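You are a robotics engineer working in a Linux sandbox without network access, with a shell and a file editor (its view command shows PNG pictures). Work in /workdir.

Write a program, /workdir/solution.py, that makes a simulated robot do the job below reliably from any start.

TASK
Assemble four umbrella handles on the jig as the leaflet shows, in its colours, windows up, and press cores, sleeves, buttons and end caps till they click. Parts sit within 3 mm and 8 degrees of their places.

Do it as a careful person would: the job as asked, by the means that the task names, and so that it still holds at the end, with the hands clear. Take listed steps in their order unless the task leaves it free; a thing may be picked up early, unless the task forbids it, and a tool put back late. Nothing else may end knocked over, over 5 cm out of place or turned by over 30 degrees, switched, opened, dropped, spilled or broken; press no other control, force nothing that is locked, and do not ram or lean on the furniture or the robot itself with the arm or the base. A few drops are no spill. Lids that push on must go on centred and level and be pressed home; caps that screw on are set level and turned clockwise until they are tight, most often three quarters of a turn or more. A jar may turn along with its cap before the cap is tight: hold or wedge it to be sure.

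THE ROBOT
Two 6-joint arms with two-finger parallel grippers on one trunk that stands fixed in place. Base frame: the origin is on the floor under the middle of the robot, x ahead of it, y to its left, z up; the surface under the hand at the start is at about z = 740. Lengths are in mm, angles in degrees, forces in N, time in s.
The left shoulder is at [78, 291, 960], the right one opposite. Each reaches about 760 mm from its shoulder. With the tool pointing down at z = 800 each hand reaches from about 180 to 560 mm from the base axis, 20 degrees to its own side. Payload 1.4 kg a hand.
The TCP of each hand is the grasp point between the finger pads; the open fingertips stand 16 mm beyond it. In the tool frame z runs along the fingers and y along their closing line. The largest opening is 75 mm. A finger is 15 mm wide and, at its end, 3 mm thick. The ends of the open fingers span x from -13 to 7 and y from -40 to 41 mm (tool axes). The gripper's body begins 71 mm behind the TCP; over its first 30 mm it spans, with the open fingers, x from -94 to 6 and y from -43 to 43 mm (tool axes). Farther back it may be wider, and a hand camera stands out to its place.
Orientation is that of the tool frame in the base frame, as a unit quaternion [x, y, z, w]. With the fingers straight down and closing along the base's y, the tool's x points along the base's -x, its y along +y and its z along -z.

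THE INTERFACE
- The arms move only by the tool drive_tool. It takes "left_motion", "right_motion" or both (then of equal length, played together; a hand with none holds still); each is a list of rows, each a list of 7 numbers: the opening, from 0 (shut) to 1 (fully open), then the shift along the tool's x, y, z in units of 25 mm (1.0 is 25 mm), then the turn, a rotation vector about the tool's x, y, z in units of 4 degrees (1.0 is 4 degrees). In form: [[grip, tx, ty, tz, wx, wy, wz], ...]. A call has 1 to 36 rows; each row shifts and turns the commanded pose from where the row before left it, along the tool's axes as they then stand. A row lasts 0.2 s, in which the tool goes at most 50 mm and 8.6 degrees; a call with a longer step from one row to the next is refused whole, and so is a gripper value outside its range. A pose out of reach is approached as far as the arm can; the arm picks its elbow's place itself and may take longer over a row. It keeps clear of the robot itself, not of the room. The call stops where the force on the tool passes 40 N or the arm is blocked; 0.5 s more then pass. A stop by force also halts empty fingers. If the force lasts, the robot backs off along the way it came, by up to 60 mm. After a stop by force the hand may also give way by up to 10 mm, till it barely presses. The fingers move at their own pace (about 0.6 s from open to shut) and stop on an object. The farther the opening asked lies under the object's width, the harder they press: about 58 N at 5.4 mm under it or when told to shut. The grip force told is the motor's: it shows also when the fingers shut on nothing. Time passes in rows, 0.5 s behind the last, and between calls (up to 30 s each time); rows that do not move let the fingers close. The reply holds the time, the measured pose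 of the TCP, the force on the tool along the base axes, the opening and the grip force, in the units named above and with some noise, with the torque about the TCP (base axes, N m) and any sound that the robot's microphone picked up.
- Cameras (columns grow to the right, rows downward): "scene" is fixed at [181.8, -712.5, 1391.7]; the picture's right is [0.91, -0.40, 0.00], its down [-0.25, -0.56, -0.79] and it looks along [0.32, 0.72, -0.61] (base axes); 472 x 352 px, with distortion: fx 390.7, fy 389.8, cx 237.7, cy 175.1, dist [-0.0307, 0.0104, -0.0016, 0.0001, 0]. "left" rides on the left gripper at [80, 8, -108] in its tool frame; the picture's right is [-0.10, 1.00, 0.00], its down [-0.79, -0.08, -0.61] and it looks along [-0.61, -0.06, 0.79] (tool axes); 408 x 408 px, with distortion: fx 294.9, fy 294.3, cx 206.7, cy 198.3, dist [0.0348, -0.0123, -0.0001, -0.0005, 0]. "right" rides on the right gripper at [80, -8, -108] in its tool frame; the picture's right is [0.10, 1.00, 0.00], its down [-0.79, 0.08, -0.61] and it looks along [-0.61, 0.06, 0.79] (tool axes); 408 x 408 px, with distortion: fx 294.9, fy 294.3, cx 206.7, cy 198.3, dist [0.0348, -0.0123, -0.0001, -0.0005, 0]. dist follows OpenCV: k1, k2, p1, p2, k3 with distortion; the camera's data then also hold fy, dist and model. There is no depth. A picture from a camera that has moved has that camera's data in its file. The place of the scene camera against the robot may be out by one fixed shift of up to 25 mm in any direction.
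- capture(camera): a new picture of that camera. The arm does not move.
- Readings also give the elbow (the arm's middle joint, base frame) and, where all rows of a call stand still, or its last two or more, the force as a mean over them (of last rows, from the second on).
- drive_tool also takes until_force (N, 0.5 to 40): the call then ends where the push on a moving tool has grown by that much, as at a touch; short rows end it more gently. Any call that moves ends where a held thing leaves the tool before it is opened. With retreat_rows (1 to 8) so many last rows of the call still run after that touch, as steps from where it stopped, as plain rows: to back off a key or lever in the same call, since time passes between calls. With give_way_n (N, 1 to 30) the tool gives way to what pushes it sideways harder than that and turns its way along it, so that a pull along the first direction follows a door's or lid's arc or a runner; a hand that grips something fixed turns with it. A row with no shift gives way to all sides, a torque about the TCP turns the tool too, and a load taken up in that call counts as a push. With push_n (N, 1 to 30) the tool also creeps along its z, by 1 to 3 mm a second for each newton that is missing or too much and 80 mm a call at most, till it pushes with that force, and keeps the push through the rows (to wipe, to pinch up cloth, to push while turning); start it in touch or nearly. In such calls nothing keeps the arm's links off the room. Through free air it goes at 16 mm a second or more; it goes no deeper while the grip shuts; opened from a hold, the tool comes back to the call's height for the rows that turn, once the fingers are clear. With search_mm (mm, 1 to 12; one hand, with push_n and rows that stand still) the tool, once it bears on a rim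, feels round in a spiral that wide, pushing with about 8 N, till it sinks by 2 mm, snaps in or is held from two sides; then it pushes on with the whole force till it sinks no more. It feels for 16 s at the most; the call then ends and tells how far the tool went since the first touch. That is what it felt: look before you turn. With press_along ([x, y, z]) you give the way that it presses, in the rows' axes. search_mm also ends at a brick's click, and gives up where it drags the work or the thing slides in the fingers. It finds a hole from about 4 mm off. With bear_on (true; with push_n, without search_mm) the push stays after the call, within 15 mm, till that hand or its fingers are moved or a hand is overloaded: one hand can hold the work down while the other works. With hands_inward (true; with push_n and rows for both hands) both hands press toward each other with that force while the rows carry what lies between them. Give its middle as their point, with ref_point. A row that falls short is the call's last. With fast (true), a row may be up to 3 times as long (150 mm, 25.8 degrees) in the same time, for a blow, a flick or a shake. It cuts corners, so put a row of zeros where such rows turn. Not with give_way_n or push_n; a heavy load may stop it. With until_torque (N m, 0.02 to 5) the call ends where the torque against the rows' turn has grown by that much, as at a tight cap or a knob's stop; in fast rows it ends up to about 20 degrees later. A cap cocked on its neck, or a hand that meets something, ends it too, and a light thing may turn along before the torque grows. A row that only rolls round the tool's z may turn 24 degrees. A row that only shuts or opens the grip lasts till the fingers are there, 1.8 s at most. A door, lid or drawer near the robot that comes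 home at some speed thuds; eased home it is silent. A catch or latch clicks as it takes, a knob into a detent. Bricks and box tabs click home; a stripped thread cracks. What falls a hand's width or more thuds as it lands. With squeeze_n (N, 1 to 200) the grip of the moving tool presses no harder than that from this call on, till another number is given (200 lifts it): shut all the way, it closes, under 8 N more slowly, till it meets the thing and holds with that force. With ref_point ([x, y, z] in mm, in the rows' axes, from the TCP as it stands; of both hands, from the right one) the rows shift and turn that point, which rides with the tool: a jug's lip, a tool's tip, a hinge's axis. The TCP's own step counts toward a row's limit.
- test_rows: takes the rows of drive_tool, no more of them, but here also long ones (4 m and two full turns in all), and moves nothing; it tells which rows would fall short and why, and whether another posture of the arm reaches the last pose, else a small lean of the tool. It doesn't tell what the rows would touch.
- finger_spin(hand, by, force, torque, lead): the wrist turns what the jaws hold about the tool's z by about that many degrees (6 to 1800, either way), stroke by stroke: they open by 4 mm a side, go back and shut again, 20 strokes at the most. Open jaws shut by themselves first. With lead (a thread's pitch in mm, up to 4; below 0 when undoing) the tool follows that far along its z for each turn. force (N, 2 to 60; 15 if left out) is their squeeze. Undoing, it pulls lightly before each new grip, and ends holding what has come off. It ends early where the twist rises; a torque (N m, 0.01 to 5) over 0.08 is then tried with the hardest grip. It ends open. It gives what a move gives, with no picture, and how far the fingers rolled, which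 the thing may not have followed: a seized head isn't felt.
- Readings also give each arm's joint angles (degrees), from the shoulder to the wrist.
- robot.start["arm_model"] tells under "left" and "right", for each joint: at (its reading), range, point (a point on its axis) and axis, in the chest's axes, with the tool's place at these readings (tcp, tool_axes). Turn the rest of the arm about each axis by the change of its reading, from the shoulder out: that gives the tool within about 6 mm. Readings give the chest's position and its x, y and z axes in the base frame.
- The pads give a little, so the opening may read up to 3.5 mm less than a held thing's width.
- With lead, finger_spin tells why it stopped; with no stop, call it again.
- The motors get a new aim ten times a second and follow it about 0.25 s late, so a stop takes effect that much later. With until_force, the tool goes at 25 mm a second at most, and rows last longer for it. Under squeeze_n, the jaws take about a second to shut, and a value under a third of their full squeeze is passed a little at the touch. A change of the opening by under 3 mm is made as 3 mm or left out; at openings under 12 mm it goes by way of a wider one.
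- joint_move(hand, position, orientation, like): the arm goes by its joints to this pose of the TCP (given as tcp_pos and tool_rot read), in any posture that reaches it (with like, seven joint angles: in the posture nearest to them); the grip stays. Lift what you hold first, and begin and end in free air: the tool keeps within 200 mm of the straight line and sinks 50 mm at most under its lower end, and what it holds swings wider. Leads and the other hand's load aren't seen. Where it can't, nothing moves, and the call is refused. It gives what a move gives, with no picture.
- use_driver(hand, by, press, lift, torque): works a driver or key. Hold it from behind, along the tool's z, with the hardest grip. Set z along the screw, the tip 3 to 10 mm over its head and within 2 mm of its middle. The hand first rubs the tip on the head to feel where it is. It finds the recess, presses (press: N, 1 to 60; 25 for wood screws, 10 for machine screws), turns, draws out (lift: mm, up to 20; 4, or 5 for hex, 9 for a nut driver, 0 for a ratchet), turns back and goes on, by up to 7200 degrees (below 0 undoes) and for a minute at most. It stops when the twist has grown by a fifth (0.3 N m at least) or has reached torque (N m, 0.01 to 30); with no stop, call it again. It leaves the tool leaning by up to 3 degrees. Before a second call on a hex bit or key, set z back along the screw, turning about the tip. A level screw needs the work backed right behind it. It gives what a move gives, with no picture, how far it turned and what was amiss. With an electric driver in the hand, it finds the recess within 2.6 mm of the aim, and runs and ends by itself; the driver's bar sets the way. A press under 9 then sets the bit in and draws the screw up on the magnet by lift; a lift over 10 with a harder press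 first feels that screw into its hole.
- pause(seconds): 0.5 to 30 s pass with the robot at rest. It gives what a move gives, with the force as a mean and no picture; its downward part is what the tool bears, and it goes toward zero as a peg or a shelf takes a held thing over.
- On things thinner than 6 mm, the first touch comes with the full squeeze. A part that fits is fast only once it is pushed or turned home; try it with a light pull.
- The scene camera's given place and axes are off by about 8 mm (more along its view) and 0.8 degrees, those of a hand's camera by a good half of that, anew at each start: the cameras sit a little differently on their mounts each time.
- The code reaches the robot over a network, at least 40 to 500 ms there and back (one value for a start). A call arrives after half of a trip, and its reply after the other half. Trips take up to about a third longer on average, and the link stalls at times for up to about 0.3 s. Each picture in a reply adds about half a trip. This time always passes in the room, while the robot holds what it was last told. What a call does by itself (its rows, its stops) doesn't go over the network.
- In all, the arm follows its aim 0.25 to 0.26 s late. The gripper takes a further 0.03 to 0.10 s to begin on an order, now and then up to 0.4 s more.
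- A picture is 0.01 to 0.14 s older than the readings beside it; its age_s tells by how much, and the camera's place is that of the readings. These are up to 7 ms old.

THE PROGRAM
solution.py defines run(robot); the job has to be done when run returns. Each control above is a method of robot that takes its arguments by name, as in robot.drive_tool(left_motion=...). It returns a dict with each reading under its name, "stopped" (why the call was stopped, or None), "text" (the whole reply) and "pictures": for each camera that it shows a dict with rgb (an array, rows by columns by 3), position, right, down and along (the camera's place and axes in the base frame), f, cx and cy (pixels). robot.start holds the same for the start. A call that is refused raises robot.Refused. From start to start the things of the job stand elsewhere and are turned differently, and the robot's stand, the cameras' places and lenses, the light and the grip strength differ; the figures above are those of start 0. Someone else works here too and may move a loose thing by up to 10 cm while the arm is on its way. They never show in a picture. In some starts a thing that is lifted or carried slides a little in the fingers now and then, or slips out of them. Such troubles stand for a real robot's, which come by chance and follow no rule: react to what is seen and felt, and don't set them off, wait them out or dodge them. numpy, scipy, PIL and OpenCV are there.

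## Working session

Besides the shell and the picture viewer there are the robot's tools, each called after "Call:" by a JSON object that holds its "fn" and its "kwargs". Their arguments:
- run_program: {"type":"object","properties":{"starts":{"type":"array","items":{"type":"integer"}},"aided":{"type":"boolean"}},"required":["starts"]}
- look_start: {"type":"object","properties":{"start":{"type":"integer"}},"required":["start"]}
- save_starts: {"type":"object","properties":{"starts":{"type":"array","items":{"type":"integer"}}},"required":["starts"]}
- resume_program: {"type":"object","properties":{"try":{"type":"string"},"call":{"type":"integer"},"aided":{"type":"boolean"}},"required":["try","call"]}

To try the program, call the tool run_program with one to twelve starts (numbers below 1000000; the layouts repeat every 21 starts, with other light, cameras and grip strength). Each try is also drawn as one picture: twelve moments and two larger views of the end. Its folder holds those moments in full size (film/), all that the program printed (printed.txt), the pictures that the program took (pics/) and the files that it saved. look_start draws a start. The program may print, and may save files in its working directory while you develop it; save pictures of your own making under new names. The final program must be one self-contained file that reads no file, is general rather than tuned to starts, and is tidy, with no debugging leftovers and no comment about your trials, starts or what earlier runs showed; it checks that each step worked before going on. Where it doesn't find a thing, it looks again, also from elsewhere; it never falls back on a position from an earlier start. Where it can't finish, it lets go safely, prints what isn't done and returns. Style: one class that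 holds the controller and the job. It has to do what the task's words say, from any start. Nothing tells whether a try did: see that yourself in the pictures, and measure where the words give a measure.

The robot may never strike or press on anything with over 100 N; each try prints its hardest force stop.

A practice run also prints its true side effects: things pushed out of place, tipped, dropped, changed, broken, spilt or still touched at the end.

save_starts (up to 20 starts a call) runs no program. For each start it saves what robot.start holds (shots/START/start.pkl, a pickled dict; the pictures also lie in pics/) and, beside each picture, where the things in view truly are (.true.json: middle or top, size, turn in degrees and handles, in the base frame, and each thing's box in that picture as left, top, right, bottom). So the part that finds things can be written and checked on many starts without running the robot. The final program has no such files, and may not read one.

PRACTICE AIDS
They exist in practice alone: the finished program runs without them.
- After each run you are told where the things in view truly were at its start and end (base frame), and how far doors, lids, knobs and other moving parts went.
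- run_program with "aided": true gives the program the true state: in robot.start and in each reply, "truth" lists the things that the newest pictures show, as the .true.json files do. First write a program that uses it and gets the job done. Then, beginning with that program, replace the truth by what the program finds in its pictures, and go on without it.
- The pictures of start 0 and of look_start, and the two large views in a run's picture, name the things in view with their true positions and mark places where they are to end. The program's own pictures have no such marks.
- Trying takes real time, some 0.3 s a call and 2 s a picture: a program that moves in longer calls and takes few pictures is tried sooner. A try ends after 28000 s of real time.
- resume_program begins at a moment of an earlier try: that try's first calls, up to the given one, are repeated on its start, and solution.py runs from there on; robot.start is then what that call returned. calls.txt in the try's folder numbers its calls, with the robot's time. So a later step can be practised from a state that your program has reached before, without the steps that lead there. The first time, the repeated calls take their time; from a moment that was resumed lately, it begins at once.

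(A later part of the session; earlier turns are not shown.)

```bash
cd /workdir && cat src/c_models.py src/d_job.py
```

```text
# ---------------------------------------------------------------------------------- the things

TABLE, PEG_HEIGHT, PITCH = 740., 781.8, 80.
PEGS = PITCH * np.array([1.5, .5, -.5, -1.5])
SLEEVES = ('black', 'blue', 'pink', 'teal')
BUTTONS = ('red', 'white', 'black', 'yellow')


def finger_shape(gap):
    """The fingers' edges, and the hand as it hides things from its camera, in the tool's frame."""
    edges, solids = [], [block(-94, 7, -48, 48, -100, -64), block(-94, 7, -gap / 2 - 33, gap / 2 + 33, -72, -63.5)]
    for side in (-1, 1):
        def corners(*points):
            return [(x, side * (gap / 2 + y), z) for x, y, z in points]
        edges.append(path(corners((5.85, 2.83, 15.7), (6.05, 7.45, -11.17), (6.2, 17.88, -36.47)), step=2))
        edges.append(line(*corners((5.8, .1, 15.76), (5.8, 1.7, 15.76)), step=.5))
        if gap > 40:
            edges.append(path(corners((4, 0, 15.9), (-5, 0, 15.9), (-17.24, .04, 2.5), (-28.97, .8, -10.6),
                                      (-43.2, 1.8, -26.2))))
        for cuts in (((16, -5, 2.8), (-11, -29.5, 7.5)), ((-11, -29.5, 7.5), (-56, -78, 28), (-64, -94, 28))):
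            solids.append(np.array(corners(*[(x, y, z) for z, back, thick in cuts for x in (back, 6) for y in (0, thick)])))
    return shape(edges, solids)


def jig_shape(half=159.49, thick=17.33, top=13.95, plate=-33.85, front=-74.15, lx=9.20, lh=5.77, lw=13.72, ih=3.54, iw=4.87,
              collar=8.94, cl=13.95, pin=4.88, pl=24.31, er=3.65, sy=149.54, s1=-64.00, s2=-12.82, sr=4.28):
    edges = [line((x, -half, z), (x, half, z), step=7, weight=weight)
             for x, z, weight in ((0, top, .5), (thick, top, .5), (front, plate, .5), (0, plate, .2))]
    solids = [block(0, thick, -half, half, plate, top), block(front, thick, -half, half, plate - 8, plate)]
    for side in (-1, 1):
        y = side * half
        edges.append(path([(thick, y, top), (0, y, top), (0, y, plate), (front, y, plate)], step=4))
        for x in (s1, s2):
            screw = arc(plate, sr, side * sy, x, count=10, weight=.5)
            edges.append(screw[:, [2, 1, 0, 5, 4, 3, 6, 7]])
    for y in PEGS:
        edges += [rectangle(lx - lh, lx + lh, y - lw, y + lw, top), rectangle(lx - ih, lx + ih, y - iw, y + iw, top),
                  flanks((-cl, y, 0), (0, y, 0), collar, step=3.3), flanks((-pl, y, 0), (-cl, y, 0), pin, step=3.3),
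                  arc(-cl, collar, y, count=14, weight=.5), arc(-pl, er, y, count=8, weight=.5)]
        solids += [drum(-cl, 0, collar, y), drum(-pl, -cl, pin, y)]
    return shape(edges, solids)


def core_shape(front=26.46, back=-1.96, radius=16.76, stem=5.68, tail=-26.46, flat=11.81, f0=2.45, f1=21.36, fw=12.64, s0=7.84, s1=16.07,
               sw=12.35, rim=16.37, brim=16.66):
    edges = [flanks((back, 0, 0), (front - 1, 0, 0), radius, step=2), flanks((tail, 0, 0), (back, 0, 0), stem, step=2),
             arc(front, rim), arc(back, brim), arc(tail, stem, start=-80, end=80, count=7, weight=.6),
             rectangle(s0, s1, -sw, sw, flat, step=2, weight=.7), rectangle(f0, f1, -fw, fw, flat, step=2, weight=.4)]
    body = drum(f0, f1, radius)
    body[:, 2] = np.minimum(body[:, 2], flat)
    return shape(edges, [body, drum(back, f0, radius), drum(f1, front, rim), drum(tail, back, stem)])


def sleeve_shape(front=42., back=-35.6, radius=18.85, rim=19.45, brim=19.15, boss=8.55, tail=-42., w0=17.25, w1=35.5, ww=6.8,
                 bulge=19.75):
    angle, sill = np.degrees(np.arcsin(ww / radius)), np.sqrt(radius ** 2 - ww ** 2)
    edges = [flanks((back + 2, 0, 0), (front - 1, 0, 0), bulge, step=3.5), arc(front, rim), arc(back, brim, weight=.6),
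             arc(tail, boss, count=20, weight=.6), flanks((tail, 0, 0), (back, 0, 0), boss, weight=.6)]
    edges += [arc(x, radius, start=-.7 * angle, end=.7 * angle, count=8) for x in (w0, w1)]
    edges += [line((w0 + 2, y, sill), (w1 - 2, y, sill), step=1.3) for y in (-ww, ww)]
    return shape(edges, [drum(back, front, brim), drum(tail, back, boss)])


def cap_shape(front=6.5, back=-5.8, radius=20., rim=19.8, brim=19.):
    edges = [flanks((back + 1, 0, 0), (front, 0, 0), radius, step=1.5), arc(front, rim, count=48), arc(back, brim, count=48)]
    return shape(edges, [np.vstack([drum(front, front, rim), drum(back, back, brim)])])


def rounded_square(half, low, high, lower, upper):
    """Corners (y, z) of a square whose lower and upper corners are rounded."""
    corners = []
    for y, z, radius, start in ((half, high, upper, 0), (half, low, lower, 90), (-half, low, lower, 180), (-half, high, upper, 270)):
        centre = np.array([y, z]) - radius * np.sign([y, z])
        corners += [centre + radius * np.array([np.sin(a), np.cos(a)]) for a in np.radians(start + np.arange(4) * 30)]
    return np.array(corners + corners[:1])


def catch_shape(thick=3.27, half=11.3, low=-12.86, high=11.8, lower=8.38, upper=5.94, ih=7.56, il=-9.58, iu=8.72, ir=4.92, hx=8.63, hy=6.32,
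                top=11.34, under=9.97, rib=12.7):
    outer, inner = rounded_square(half, low, high, lower, upper), rounded_square(ih, il, iu, ir, 2)
    edges = [path([(x, y, z) for y, z in ring[:-1]], step=2.2, weight=weight)
             for x in (-thick, thick) for ring, weight in ((outer, 1), (inner, .6))]
    edges += [line((-hx, y, rib), (hx, y, rib), step=1.8) for y in (-hy, hy)] + [rectangle(-hx, hx, -hy, hy, under, step=1.8, weight=.7)]
    edges += [line((x, 1.8 - hy, top), (x, hy - 1.8, top), step=1.3, weight=.7) for x in (-hx, hx)]
    solids = [np.array([(x, y, z) for x in (-thick, thick) for y, z in (*outer[i:i + 3], *inner[i:i + 3])]) for i in range(0, 16, 2)]
    return shape(edges, solids + [block(-hx, hx, -hy, hy, under, top)])


def button_shape(hx=8.16, hy=5.58, hz=4.15, radius=1.4):
    inner = np.array([hx, hy, hz]) - radius
    corners = block(*np.c_[-inner, inner].ravel())
    edges = [flanks(a, b, radius, step=1.3) for a, b in product(corners, corners) if (a < b).sum() == (a != b).sum() == 1]
    box = inner + .8 * radius
    return shape(edges, [block(*np.c_[-box, box].ravel())])


def hand_points(gap):
    """Points on the hand's skin, in the tool's frame: fingers, body, wrist and camera."""
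    points = []
    for z, back, thick in ((16, -5, 2.8), (12, -9, 3.5), (7, -13.5, 4.4), (1, -18.5, 5.4), (-7, -26, 6.8), (-16, -34, 9.5),
                           (-26, -43, 13.7), (-38, -57, 18.5), (-54, -78, 23)):
        for x in np.linspace(back, 6.2, 3 if z > 10 else 5):
            points += [(x, side * (gap / 2 + y), z) for side in (-1, 1) for y in (0, thick)]
    points += product((-94, -69, -44, -19, 7), (-46, -23, 0, 23, 46), (-68,))
    points += product((-94, -44, 7), (-46, 46), (-101,))
    points += product((-80, -8), (-32, 0, 32), (-135, -175))
    points += [(x, y, z) for x, z in ((62, -86), (96, -112), (112, -136), (35, -112)) for y in (-32, -11, 11, 32)]
    return np.array(points, float)


def round_grasps(stations, width, depth):
    """Grasps across a round part; rows of (pose, width, cost, whether it can go on the jig so)."""
    for x, lean, pitch, flip in product(stations, range(-180, 180, 10), range(-24, 56, 6), (0, 180)):
        pose = shift(x) @ turn('x', lean) @ turn('z', flip) @ turn('y', -pitch) @ DOWN @ shift(.45 * (16 - depth) - .5, 0, -depth)
        yield pose, width, ((pitch - 30) / 22) ** 2 + abs(x - stations[0]) / 8, abs(lean) <= 30 and not flip


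def pinch(rotation, point):
    """The tool's pose that puts the middle of the fingertips' lower edge at a point, and no corner below it."""
    slope = np.clip(-rotation[2, 0] / .35, -1, 1)
    position = point - apply(rotation, (.5 + 2.5 * slope, 0, 15 - 1.5 * abs(slope)))
    position[2] = point[2] - apply(rotation, [(-5, 0, 16), (6, 0, 16)])[:, 2].min()
    return shift(*position) @ rotation


def small_grasps(level, sides):
    """Grasps of a catch or button: across y from above for the jig, and across any of the sides to move it."""
    for pitch in range(-20, 56, 5):
        yield pinch(turn('y', -pitch) @ DOWN, np.array([0, 0, level])), sides[0][1], ((pitch - 10) / 25) ** 2, True
    for (rotation, width, centre), angle, flip, bite in product(sides, range(-180, 180, 6), (0, 180), (6, 3.5, 1)):
        pose = shift(*centre) @ rotation @ turn('z', flip) @ turn('y', -angle) @ DOWN @ shift(-.5, 0, bite - 16)
        yield pose, width, (6 - bite) ** 2 / 10, False


def kind(name, model, grasps, seat, **facts):
    """A kind of part.

    It goes to its seat (from the peg's root) along `way`, nose first.  It is clear of its mate
    `clear` before the seat, meets it `entry` before the seat and is let go `short` before it.
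    """
    poses, widths, costs, final = map(np.array, zip(*grasps))
    return Record(name=name, shape=model, grasps=poses, widths=widths, costs=costs, final=final, seat=np.array(seat), **facts)


def part_kinds():
    """The kinds of parts in the leaflet's order, with the turns that leave each alike and the ways it can lie."""
    same, half = np.eye(4), turn('z', 180)
    pushed = dict(way=np.array([1., 0, 0]), short=0., contrast=(1., 1.), tolerance=(2, .5, .5, 2, 1.5, 1.5))
    dropped = dict(way=np.array([0., 0, -1]), contrast=(.35, 3.5))
    kinds = [
        kind('core', core_shape(), round_grasps((9,), 33.2, 7), (-41.8, 0, 0), nose=26.5, clear=20, entry=9,
             symmetries=[same], rests=[shift(z=16.8)], **pushed),
        kind('catch', catch_shape(), small_grasps(-1., [(same, 22.5, (0, 0, 0)), (turn('z', 90), 17, (0, 0, 10))]),
             (-29.85, 0, 2), nose=13, clear=34, entry=23, short=11.5, tolerance=(.45, .9, 1.5, 3, 2, 1.5), symmetries=[same, half],
             rests=[shift(z=13), shift(z=6.2) @ turn('y', 77), shift(z=11.3) @ turn('x', 90)], **dropped),
        kind('sleeve', sleeve_shape(), round_grasps((-4,), 39.3, 7), (-56.2, 0, 0), nose=42, clear=62, entry=29.6,
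             symmetries=[same], rests=[shift(z=19.8)], **pushed),
        kind('button', button_shape(), small_grasps(-.3, [(same, 11.2, (0, 0, 0)), (turn('z', 90), 16.3, (0, 0, 0)),
                                                          (turn('x', 90), 8.4, (0, 0, 0))]),
             (-29.85, 0, 18.5), nose=4.2, clear=18, entry=5.5, short=0., tolerance=(.5, .5, 1.2, 3, 3, 1.5),
             symmetries=[same, half, turn('x', 180), turn('y', 180)],
             rests=[shift(z=4.2), shift(z=5.6) @ turn('x', 90), shift(z=8.2) @ turn('y', 90)], **dropped),
        kind('cap', cap_shape(), round_grasps((-.5,), 40, 7), (-98.3, 0, 0), nose=6.5, clear=20, entry=6.5,
             symmetries=[turn('x', roll) for roll in range(-30, 31, 10)], rests=[shift(z=20)], **pushed)]
    return {entry.name: entry for entry in kinds}


# ---------------------------------------------------------------------------------- the robot

HANDS = ('left', 'right')
STIFFNESS = np.array([80., 80, 80, 10, 10, 10])                     # N m per radian
FRICTION = np.array([[.42, 1.3, .65, .65, .7, .6], [-.42, -1.4, -1.2, -.85, -.6, -.55]])   # degrees of lag, each way
STEP_LAG = np.array([[.2, .98, .48, .3, .41, .32], [-.2, -1.25, -.85, -.48, -.34, -.28]])  # the same after a small step
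STEP_GAIN = np.array([.33, .4, .17, .2, .18, .17])                  # more lag for each degree of a step
KICK = np.array([.1, .4, .3, .5, .5, .5])                           # the brief extra lead that frees a joint
FLEX = np.array([.3, .1, .07, .08, .15, .13])                       # the share of a lag that the motors don't read
SLACK = np.array([.14, .07, .1, .15, .15, .15])                     # what no calibration foretells, in degrees
SLACK_TRAVEL = np.array([.8, 8, 8, 8, 4, 4])                        # the travel that renews it
SCATTER = np.array([.06, .14, .18, .13, .09, .09])                  # by how much a small step misses
MOST_LAG = 27.                                                      # beyond this the arm counts as blocked
SAFE_HEIGHT = 830.
OFFSET, PLAY, BASE, TOOL = (slice(6 * i, 6 * i + 6) for i in range(4))
JIG = slice(48, 54)
JIG_GUESS = shift(500, 70, PEG_HEIGHT)


def base_of(hand):
    return shift(60, 300 if hand == 'left' else -300, 920)


def tool_at(hand, x, y, z, pitch=0., roll=0., yaw=None):
    """A tool pose that leans `pitch` from straight down, outward from the arm's base unless `yaw` is given."""
    if yaw is None:
        yaw = np.degrees(np.arctan2(y - base_of(hand)[1, 3], x - base_of(hand)[0, 3]))
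    return shift(x, y, z) @ turn('z', yaw) @ turn('y', -pitch) @ DOWN @ turn('z', roll)


def flex(lag):
    return (FLEX - .04) * np.clip(lag, 1.1 * FRICTION[1], 1.1 * FRICTION[0]) + .04 * lag


def sag(joints):
    return np.multiply.outer(.75 * np.sin(np.radians(joints[..., 1:4].sum(-1))), np.eye(6)[3])


class Assembler:
    """The controller of both arms, and the job."""

    def __init__(self, robot):
        self.robot = robot
        self.errors, self.doubt = np.zeros(54), np.zeros((54, 54))
        self.doubt[JIG, JIG] = spread([50, 80, .5], [.05, .05, 8])
        self.work, self.kinds, self.things, self.fixtures, self.arms = jig_shape(), part_kinds(), [], [], {}
        for index, hand in enumerate(HANDS):
            self.arms[hand] = Record(span=slice(24 * index, 24 * index + 24), opening=75., step_lag=STEP_LAG.copy(),
                                     table=np.float32([5.14, .08, .21]), held=None, grip=None,
                                     joints=np.delete(robot.start[hand + '_joint angles'], 2))
            self.doubt[self.arms[hand].span, self.arms[hand].span] = self.first_doubt(hand)
        self.read(robot.start)
        for hand, arm in self.arms.items():
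            arm.command = arm.joints.copy()
            arm.mount = inv(forward(hand, arm.joints)[0]) @ self.camera_reading(robot.start['pictures'][hand])
            arm.camera = arm.mount

    # ------------------------------------------------------------------------------ where the hands truly are

    @staticmethod
    def first_doubt(hand):
        """The covariance of an arm's errors: they turn the tool much more than they shift it."""
        doubt = np.diag(np.r_[.5, .6, .7, 2.5, 2, 3, SLACK, 4, 4, 3, .25, .25, .01, .7, .5, 1.2, .25, .3, .2] ** 2)
        pose, jacobian = forward(hand, np.array([20., 35, 80, 60, 90, 20]))
        mix = np.eye(24)
        mix[12:15, 3] = -pose[:3, :3] @ jacobian[:3, 3]
        return mix @ doubt @ mix.T

    def tool(self, hand, sensitivity=False):
        """The tool's true pose, as far as it is known; also its twist for each of the arm's errors, if asked."""
        arm = self.arms[hand]
        errors = self.errors[arm.span]
        links = arm.joints + errors[OFFSET] + errors[PLAY] + sag(arm.joints) - flex(arm.command - arm.joints)
        pose, jacobian = forward(hand, links)
        pose = base_of(hand) @ twist(errors[BASE]) @ inv(base_of(hand)) @ pose @ twist(errors[TOOL])
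        if sensitivity:
            return pose, np.c_[jacobian, jacobian, adjoint(inv(pose) @ base_of(hand)), np.eye(6)]
        return pose

    def angles(self, hand, poses):
        """The angles that the motors would read, but for their flex, at true tool poses; and the room to the limits."""
        errors = self.errors[self.arms[hand].span]
        base = base_of(hand) @ twist(errors[BASE]) @ inv(base_of(hand))
        links, room = inverse(hand, inv(base) @ poses @ inv(twist(errors[TOOL])))
        return links - errors[OFFSET] - errors[PLAY] - sag(links), room

    @property
    def jig(self):
        return JIG_GUESS @ twist(self.errors[JIG])

    def note_joints(self, hand, joints):
        arm = self.arms[hand]
        keep = np.ones(len(self.errors))
        keep[arm.span][PLAY] = np.exp(-np.maximum(np.abs(joints - arm.joints) - .08, 0) / SLACK_TRAVEL)
        fresh = np.zeros(len(self.errors))
        fresh[arm.span][PLAY] = SLACK ** 2
        self.errors *= keep
        self.doubt = self.doubt * np.outer(keep, keep) + np.diag(fresh * (1 - keep ** 2))
        arm.joints = joints

    def read(self, reply):
        self.reply = reply
        for hand, arm in self.arms.items():
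            joints = np.delete(reply[hand + '_joint angles'], 2)
            pose, jacobian = forward(hand, joints)
            miss = apply(inv(pose), reply[hand + '_tcp_pos'])
            joints += jacobian[:3].T @ np.linalg.solve(jacobian[:3] @ jacobian[:3].T + 2 * np.eye(3), miss)
            self.note_joints(hand, joints)
            arm.gap = reply[hand + '_finger_gap']
        return reply

    # ------------------------------------------------------------------------------ looking

    @staticmethod
    def camera_reading(picture):
        axes = np.c_[picture['right'], picture['down'], picture['along']]
        return frame(Rotation.from_matrix(axes).as_matrix(), picture['position'])

    def look(self, hand):
        """A new picture from a hand's camera, with what is needed to place it later."""
        arm = self.arms[hand]
        picture = self.robot.capture(camera=hand)['pictures'][hand]
        self.note_joints(hand, inverse(hand, self.camera_reading(picture) @ inv(arm.mount))[0])
        view = prepare(picture, arm.table)
        view.hand, view.joints, view.command, view.gap = hand, arm.joints, arm.command, arm.gap
        self.place_view(view)
        return view

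    def place_view(self, view):
        arm = self.arms[view.hand]
        now = arm.joints, arm.command
        arm.joints, arm.command = view.joints, view.command
        tool, view.sensitivity = self.tool(view.hand, True)
        arm.joints, arm.command = now
        view.pose = tool @ arm.camera
        view.blockers = finger_shape(view.gap).planes @ arm.camera

    def calibrate_camera(self, hand, views):
        """Finds where the camera sits on its hand from the fingers in its pictures."""
        arm, fingers = self.arms[hand], finger_shape(views[0].gap)
        nominal = inv(arm.mount)
        doubt = adjoint(arm.mount) @ spread([3, 3, 5.5], .35) @ adjoint(arm.mount).T
        for view in views:
            view.blockers = view.blockers[:0]
        pose = max((fit(view, fingers, nominal, doubt * 3, reach=24, start=shift(z=depth) @ nominal)
                    for view in views[:3] for depth in (-9, -3, 3, 9)), key=lambda result: result.support).pose
        for _ in range(2):
            results = [fit(view, fingers, pose, spread(3, 1), widths=(1.4, 1)) for view in views]
            information = sum(result.information for result in results) * 4 / len(views)
            pull = sum(result.information @ untwist(inv(pose) @ result.pose) for result in results) * 4 / len(views)
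            pose = pose @ twist(np.linalg.solve(information + inv(doubt), pull + inv(doubt) @ untwist(inv(pose) @ nominal)))
        arm.camera = inv(pose)
        for view in views:
            self.place_view(view)

    def balance_colours(self, hand, views):
        """Takes the commonest pale yellow on the table's plane for the table's tone in this camera."""
        grid, tones = np.array(list(product(range(230, 640, 12), range(-450, 560, 12), [TABLE]))), []
        for view in views:
            points = apply(inv(view.pose), grid)
            pixels = project(view.lens, points)
            seen = (points[:, 2] > 50) & (pixels > 0).all(1) & (pixels < view.rgb.shape[0]).all(1)
            tones.append(sample(view.tone, pixels[None])[0][seen])
        tones = np.vstack(tones)
        tones = tones[(tones[:, 0] > -.4) & (norm(tones[:, 1:], axis=1) < .15)]
        middle = np.median(tones, axis=0)
        for _ in range(4):
            middle = np.median(tones[norm(tones[:, 1:] - middle[1:], axis=1) < .05], axis=0)
        self.arms[hand].table += middle
        for view in views:
            vars(view).update(vars(prepare(view.lens, self.arms[hand].table)))
            self.place_view(view)

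    def find_jig(self, view):
        """Looks for the jig by the coloured labels on its wall; tells whether it was found."""
        self.note_joints(view.hand, view.joints)
        self.place_view(view)
        pose, slopes = self.expect_jig(view)
        doubt = slopes @ self.doubt @ slopes.T + spread(.5, .2)
        free = ~cover(view, [apply(inv(self.arms[view.hand].camera), s) for s in finger_shape(view.gap).solids[2:]], 2)
        marks = []
        for y, colour, area in zip(PEGS, ('red', 'blue', 'pink', 'teal'), (60, 200, 200, 200)):
            for blob in blobs(view, painted(view.tone, colour) & free, PEG_HEIGHT + 14):
                if .3 < blob.area / area < 2 and np.abs(blob.place - apply(self.jig, (0, y, 0))).max() < 170:
                    marks.append(((9.2, y, 14), blob.pixel, blob.place))
        pairs = [(a, b) for a, b in product(marks, marks)
                 if a[0][1] > b[0][1] and norm((a[2] - b[2]) / (a[0][1] - b[0][1]) - (0, 1, 0)) < .4]
        best = None
        for group in sorted(pairs, key=lambda pair: pair[1][0][1] - pair[0][0][1])[:8] + [(mark,) for mark in marks[:6]]:
            points, pixels = (np.array([mark[i] for mark in group]) for i in (0, 1))
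            for roll in (0, -4, 4):
                start = pin(view, pose @ turn('x', roll), doubt, points, pixels)
                result = fit(view, self.work, pose, 2 * doubt, reach=5, widths=(5, 4, 3, 2, 1.4, 1, 1), start=start)
                if result.support > 80 and (best is None or result.quality > best.quality):
                    best = result
            if best and best.quality > .72:
                break
        self.last = best
        if best is None or best.quality < .58:
            return False
        self.learn(view, best)
        return True

    def expect_jig(self, view):
        """Where the jig should be in a view, and how that depends on the errors."""
        pose = inv(view.pose) @ self.jig
        slopes = np.zeros((6, len(self.errors)))
        slopes[:, self.arms[view.hand].span] = -adjoint(inv(self.arms[view.hand].camera @ pose)) @ view.sensitivity
        slopes[:, JIG] = np.eye(6)
        return pose, slopes

    def learn(self, view, result):
        """Corrects the arm's errors and the jig's place by a fit of the jig."""
        pose, slopes = self.expect_jig(view)
        noise = inv(result.information + 1e-4 * np.eye(6)) + spread(.1, .03)
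        gain = self.doubt @ slopes.T @ inv(slopes @ self.doubt @ slopes.T + noise)
        self.errors = self.errors + gain @ untwist(inv(pose) @ result.pose)
        self.doubt = self.doubt - gain @ slopes @ self.doubt
        self.doubt = (self.doubt + self.doubt.T) / 2
        self.place_view(view)

    def sight_jig(self, view, blockers=None):
        """Measures the jig in a view and learns from it; tells whether that worked."""
        pose, slopes = self.expect_jig(view)
        doubt = slopes @ self.doubt @ slopes.T * 3 + spread(.3, .1)
        edges = visible(view, pose, self.work, blockers)[0]
        if len(edges) < 60:
            return False
        jacobian = outline(view, pose, edges)[2]
        reach = min(40., 1.5 * np.sqrt(np.percentile(np.einsum('ij,jk,ik->i', jacobian, doubt, jacobian), 80)))
        result = fit(view, self.work, pose, doubt, blockers, reach, (5, 4, 3, 2, 1.4, 1) if reach > 12 else (2.5, 2, 1.4, 1))
        self.last = result
        if result.quality < .55:
            return False
        self.learn(view, result)
        return True

    # ------------------------------------------------------------------------------ motors

    def rows(self, hand, commands):
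        """The rows of drive_tool that take an arm's command through (joint angles, pace) pairs."""
        arm, rows = self.arms[hand], []
        pose = forward(hand, arm.command)[0]
        for goal, pace in commands:
            for count in range(1, 200):
                poses = [pose] + [forward(hand, q)[0] for q in np.linspace(arm.command, goal, count + 1)[1:]]
                steps = np.array([untwist(inv(a) @ b) for a, b in zip(poses, poses[1:])]) / [25, 25, 25, 4, 4, 4]
                if norm(steps.reshape(-1, 3), axis=1).max() < 1.95 * pace:
                    break
            rows += [[arm.opening / 75, *step] for step in steps.tolist()]
            pose, arm.command = poses[-1], np.array(goal)
        return rows

    def drive(self, commands, rest=0, **options):
        """Plays joint commands, given for each hand that moves; tells why it stopped, if it did."""
        rows = {hand: self.rows(hand, goals) for hand, goals in commands.items()}
        count = max(map(len, rows.values())) + rest
        for hand in rows:
            rows[hand] += [[self.arms[hand].opening / 75] + [0.] * 6] * (count - len(rows[hand]))
        for first in range(0, count, 36):
            motions = {hand + '_motion': rows[hand][first:first + 36] for hand in rows}
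            if self.read(self.robot.drive_tool(**motions, **options))['stopped']:
                for hand in rows:
                    self.arms[hand].command = self.arms[hand].joints.copy()
                return self.reply['stopped']
        return None

    def take_command(self, hand, pose):
        """Goes to a pose by the joints, which also makes it the known command."""
        quaternion = Rotation.from_matrix(pose[:3, :3]).as_quat()
        self.read(self.robot.joint_move(hand=hand, position=pose[:3, 3].tolist(), orientation=quaternion.tolist()))
        self.arms[hand].command = inverse(hand, pose)[0]
```

```bash
cd /workdir && cat src/e_move.py src/f_plan.py src/g_handle.py
```

```text
    def links(self, hand):
        arm = self.arms[hand]
        return arm.joints - flex(arm.command - arm.joints)

    def strain(self, hand, joints, force):
        """How far the commands have to lead the joints for the tool to push with a force (base axes)."""
        pose, jacobian = forward(hand, joints)
        return np.degrees(np.degrees(jacobian[:3].T @ pose[:3, :3].T @ force) / 1000 / STIFFNESS)

    def steer(self, hand, goals, pace=1., share=1., **options):
        """Takes the links through joint angles: each command leads by the friction of the way its joint goes."""
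        now, commands = self.links(hand), []
        lead = np.clip(self.arms[hand].command - now, *FRICTION[::-1])
        for goal in goals:
            moves = np.abs(goal - now) > .04
            lag = FRICTION.mean(0) + share * np.sign(goal - now) * (FRICTION[0] - FRICTION.mean(0))
            fresh = np.where(moves, lag + flex(lag), lead)
            if pace < .5 and np.abs(fresh - lead).max() > .4:
                commands.append((now + .85 * fresh + .15 * lead, 1.))
            now, lead = np.where(moves, goal, now), fresh
            commands.append((now + lead, pace))
        return self.drive({hand: commands}, 1, **options)

    def step(self, hand, steps):
        """Turns some links by a little, and learns how much lead that took."""
        arm, start, way = self.arms[hand], self.links(hand), np.sign(steps)
        lag = base = np.where(way > 0, *arm.step_lag)
        for _ in range(2):
            lag = base + STEP_GAIN * np.clip(start + steps + flex(lag) - arm.joints, -1, 1)
        lag = np.where(way == 0, np.clip(arm.command - arm.joints, *(.9 * STEP_LAG[::-1])), lag)
        command = start + steps + flex(lag) + lag
        if self.drive({hand: [(command + way * KICK, 1.), (command, 1.)]}):
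            raise RuntimeError('the arm met something on its way')
        short = start + steps - self.links(hand)
        arm.step_lag = np.clip(arm.step_lag + .4 * short * (way * [[1], [-1]] > 0), STEP_LAG - .35, STEP_LAG + .35)

    def route(self, hand, poses, step=12.):
        """The joint angles along straight lines from where the tool is through these poses."""
        points = [self.tool(hand)]
        for goal in poses:
            start = points[-1]
            way = untwist(inv(start) @ goal)
            count = int(max(norm(way[:3]), 3 * norm(way[3:])) / step) + 1
            points += [start @ twist(way * (i + 1) / count) for i in range(count)]
        goals, room = self.angles(hand, np.array(points[1:]))
        if room.min() < -8:
            raise RuntimeError('a pose is out of reach')
        return goals

    def move(self, hand, poses, pace=1., **options):
        """Moves the tool along straight lines through free air."""
        if self.steer(hand, self.route(hand, poses, max(45 * pace, 6)), pace, share=.9 if pace < .5 else .6, **options):
            raise RuntimeError('the arm met something on its way')

    def lowest(self, hand, pose):
        arm = self.arms[hand]
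        points = [hand_points(arm.gap)] + ([apply(arm.grip, solid) for solid in arm.held.kind.shape.solids] if arm.held else [])
        return apply(pose, np.vstack(points))[:, 2].min()

    def travel(self, hand, goal):
        """Goes to a pose over the top of everything on the table."""
        start = self.tool(hand)
        up, over = (shift(z=max(0, SAFE_HEIGHT - self.lowest(hand, pose))) @ pose for pose in (start, goal))
        ends = self.angles(hand, np.array([up, over]))[0]
        count = int(np.abs(ends[1] - ends[0]).max() / 7) + 1
        poses = []
        for part in np.arange(1, count) / count:
            pose = up @ inv(forward(hand, ends[0])[0]) @ forward(hand, ends[0] + part * (ends[1] - ends[0]))[0]
            pose[2, 3] = up[2, 3] + part * (over[2, 3] - up[2, 3])
            poses.append(pose)
        poses = [up] * int(up[2, 3] > start[2, 3] + 3) + poses + [over] + [goal] * int(over[2, 3] > goal[2, 3])
        self.move(hand, poses)

    def settle(self, hand, goal, tolerance, point=np.eye(4), tries=6):
        """Brings a frame that rides with the tool to a goal, moving only the joints that help; gives the miss."""
        arm, tolerance = self.arms[hand], np.array(tolerance, float)
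        for attempt in range(tries + 1):
            miss = untwist(inv(self.tool(hand) @ point) @ goal) / tolerance
            if norm(miss) < 1 or attempt == tries:
                return norm(miss)
            jacobian = adjoint(inv(point)) @ forward(hand, arm.joints)[1] / tolerance[:, None]
            options = []
            for chosen in np.array(list(product((0, 1), repeat=6))[1:]):
                slopes = jacobian * chosen
                steps = np.linalg.solve(slopes.T @ slopes + .05 * np.eye(6), slopes.T @ miss) * chosen
                options.append((norm(miss - slopes @ steps) ** 2 + .4 * norm(slopes * SCATTER) ** 2, steps))
            self.step(hand, min(options, key=lambda option: option[0])[1])

    def press(self, hand, direction, most=26.):
        """Pushes ever harder without moving the hand, till the part clicks; tells whether it did."""
        arm, start = self.arms[hand], self.tool(hand)
        command, strain = arm.command, self.strain(hand, arm.joints, direction)
        most = min(most, MOST_LAG / np.abs(strain).max())
        for force in np.minimum(np.r_[1.5, 4, np.arange(8, most + 4, 4)], most):
            stop = self.drive({hand: [(command + force * strain, .6)]})
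            clicked = 'snap' in str(self.reply.get('heard'))
            if stop or clicked or norm(self.tool(hand)[:3, 3] - start[:3, 3]) > 12:
                break
        self.drive({hand: [(self.links(hand) + FRICTION.mean(0), 1.)]})
        return clicked

    def set_fingers(self, hand, opening, **options):
        self.arms[hand].opening = opening
        self.drive({hand: []}, 1, **options)
        return self.arms[hand].gap

    # ------------------------------------------------------------------------------ choosing grasps

    def seat(self, kind, slot, back=0.):
        return self.jig @ shift(y=PEGS[slot]) @ shift(*(kind.seat - back * kind.way))

    def surroundings(self, skip=()):
        """Everything known to stand on the table, but the things to skip."""
        placed = [(thing.pose, thing.kind.shape) for thing in self.things
                  if thing.slot is None and not any(thing is other for other in skip)]
        return combine(placed + self.fixtures + [(self.jig, self.work)])

    @staticmethod
    def distance(points, scene):
        """How far points are from the table and from a scene's solids."""
        flat = points.reshape(-1, 3).astype(np.float32)
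        gaps = flat[:, 2] - TABLE
        for planes, solid in zip(scene.planes.astype(np.float32), scene.solids):
            near = ((flat > solid.min(0) - 15) & (flat < solid.max(0) + 15)).all(1)
            gaps[near] = np.minimum(gaps[near], (flat[near] @ planes[:, :3].T + planes[:, 3]).max(1))
        return gaps.reshape(points.shape[:-1])

    def crowding(self, pose, opening, scene):
        """The cost of how near to other things the hand comes at a pose."""
        points = hand_points(opening)
        worst = (self.distance(apply(pose, points), scene) - np.minimum(.06 * (16 - points[:, 2]), 6)).min()
        return np.inf if worst < .2 else .25 * max(0, 3.5 - worst) ** 2

    def awkwardness(self, hand, poses):
        """The cost of tool poses for an arm: near its limits, near the trunk, or leaning sideways."""
        room = np.minimum(self.angles(hand, poses)[1], self.angles(hand, shift(z=45) @ poses)[1] + 4)
        near = np.maximum(170 - poses[..., 0, :] @ (95, 0, -120, 1), 0)
        cost = (np.maximum(14 - room, 0) / 8) ** 2 + (near / 25) ** 2 + (poses[..., 2, 1] / .33) ** 2
        low = np.minimum(poses[..., 2, :] @ (100, 0, -116, 1), poses[..., 2, :] @ (-94, 0, -68, 1)) < TABLE + 5
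        return np.where((room < 1) | low | (poses[..., 2, 2] > -.4), np.inf, cost)

    def plan(self, thing, targets, extra=0., final=False, pose=None):
        """The cheapest way to take a thing to one of the target poses, or None."""
        kind, scene = thing.kind, self.surroundings([thing])
        numbers = np.flatnonzero(kind.final == final)
        options = []
        for hand, symmetry in product(HANDS, kind.symmetries):
            start = (thing.pose if pose is None else pose) @ symmetry
            costs = kind.costs[numbers] + self.awkwardness(hand, start @ kind.grasps[numbers])
            usable = numbers[np.isfinite(costs)]
            costs = costs[np.isfinite(costs)] + self.awkwardness(hand, targets[:, None] @ kind.grasps[usable]) + np.reshape(extra, (-1, 1))
            for column, number in enumerate(usable):
                options += [Record(cost=costs[row, column], hand=hand, symmetry=symmetry, start=start, target=targets[row],
                                   grasp=kind.grasps[number], width=kind.widths[number])
                            for row in np.argsort(costs[:, column])[:2] if np.isfinite(costs[row, column])]
        best = None
        for option in sorted(options, key=lambda option: option.cost)[:600]:
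            if best and option.cost > best.cost:
                break
            cost, option.opening = min((self.crowding(option.start @ option.grasp, option.width + play, scene) + (14 - play) / 5,
                                        option.width + play) for play in (14, 8))
            if np.isfinite(cost):
                raised = shift(z=4 if final else 0) @ option.target @ option.grasp
                option.cost += cost + self.crowding(raised, option.width + 8, scene)
                if np.isfinite(option.cost) and (best is None or option.cost < best.cost):
                    best = option
        return best

    # ------------------------------------------------------------------------------ handling parts

    def blockers(self, view, skip):
        """The planes of the held part and of the loose things near the camera, in its frame."""
        arm, planes = self.arms[view.hand], [np.zeros((0, 20, 4))]
        for thing in self.things:
            if thing is not skip and thing.slot is None:
                pose = inv(arm.camera) @ arm.grip if thing is arm.held else inv(view.pose) @ thing.pose
                if norm(pose[:3, 3]) < 260:
                    planes.append(thing.kind.shape.planes @ inv(pose))
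        return np.vstack(planes)

    def locate(self, thing, view):
        """Corrects a thing's pose by a view; gives the fit's quality."""
        guess, doubt = inv(view.pose) @ thing.pose, thing.doubt + spread(.7, .3)
        reach = min(30, 2.5 * np.sqrt(np.trace(doubt[:3, :3])) * view.lens['f'] / guess[2, 3])
        result = fit(sharpen(view, *thing.kind.contrast), thing.kind.shape, guess, doubt, self.blockers(view, thing), reach,
                     (3, 2, 1.4, 1, 1))
        thing.pose, thing.doubt = view.pose @ result.pose, inv(inv(doubt) + result.information / 4)
        return result.quality

    def check_grip(self, view, doubt):
        """Corrects where the held part sits in the fingers; gives the fit's quality."""
        arm = self.arms[view.hand]
        result = fit(sharpen(view, *arm.held.kind.contrast), arm.held.kind.shape, inv(arm.camera) @ arm.grip, doubt,
                     reach=5, widths=(2.5, 2, 1.4, 1, 1))
        arm.grip = arm.camera @ result.pose
        return result.quality

    def pick(self, thing, plan):
        hand, arm = plan.hand, self.arms[plan.hand]
        thing.pose, thing.doubt = thing.pose @ plan.symmetry, adjoint(inv(plan.symmetry)) @ thing.doubt @ adjoint(inv(plan.symmetry)).T
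        arm.opening = min(75, plan.width + 30)
        self.travel(hand, shift(z=55) @ thing.pose @ plan.grasp)
        self.locate(thing, self.look(hand))
        self.move(hand, [shift(z=26) @ thing.pose @ plan.grasp], .4)
        self.locate(thing, self.look(hand))
        arm.opening = plan.opening
        self.move(hand, [shift(z=2) @ thing.pose @ plan.grasp], .2)
        self.locate(thing, self.look(hand))
        self.settle(hand, thing.pose @ plan.grasp, (1.2, 1, .8, 2.5, 2.5, 2.5))
        self.set_fingers(hand, 0)
        arm.held, arm.grip = thing, inv(self.tool(hand)) @ thing.pose
        arm.grip[1, 3] = 0
        self.move(hand, [shift(z=35) @ self.tool(hand)], .3)
        self.check_grip(self.look(hand), spread(1, 2.5))

    def sight(self, hand):
        """Measures the held part and the jig in one picture."""
        view = self.look(hand)
        self.check_grip(view, spread(.4, .8))
        return self.sight_jig(view, self.blockers(view, None))

    def remaining(self, hand, slot):
        """The twist from the seat to the held part."""
        arm = self.arms[hand]
        return untwist(inv(self.seat(arm.held.kind, slot)) @ self.tool(hand) @ arm.grip)

    def line_up(self, hand, slot, offset=(0, 0, 0)):
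        """Brings the held part's nose right before its mate."""
        arm = self.arms[hand]
        kind, aside = arm.held.kind, shift(*offset)
        nose = shift(*kind.way * kind.nose)
        for back in (kind.entry + 9, kind.entry + 3.5):
            self.move(hand, [self.seat(kind, slot, back) @ aside @ inv(arm.grip)], .25)
            self.sight(hand)
        for _ in range(2):
            self.settle(hand, self.seat(kind, slot, kind.entry + 2.5) @ aside @ nose, kind.tolerance, arm.grip @ nose)
            self.sight(hand)

    def slide(self, hand, slot, back):
        """Moves the held part straight on toward its seat."""
        arm = self.arms[hand]
        now = self.tool(hand) @ arm.grip
        length = -self.remaining(hand, slot)[:3] @ arm.held.kind.way - back
        way = self.jig[:3, :3] @ arm.held.kind.way
        return self.steer(hand, self.route(hand, [shift(*way * length) @ now @ inv(arm.grip)], 4), .1)

    def let_go(self, hand, play=9):
        arm = self.arms[hand]
        arm.held.pose, arm.held = self.tool(hand) @ arm.grip, None
        self.set_fingers(hand, arm.gap + play)

    def note_mounted(self, thing, slot):
        thing.slot = slot
        self.work = combine([(np.eye(4), self.work), (shift(y=PEGS[slot]) @ shift(*thing.kind.seat), thing.kind.shape)])
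```

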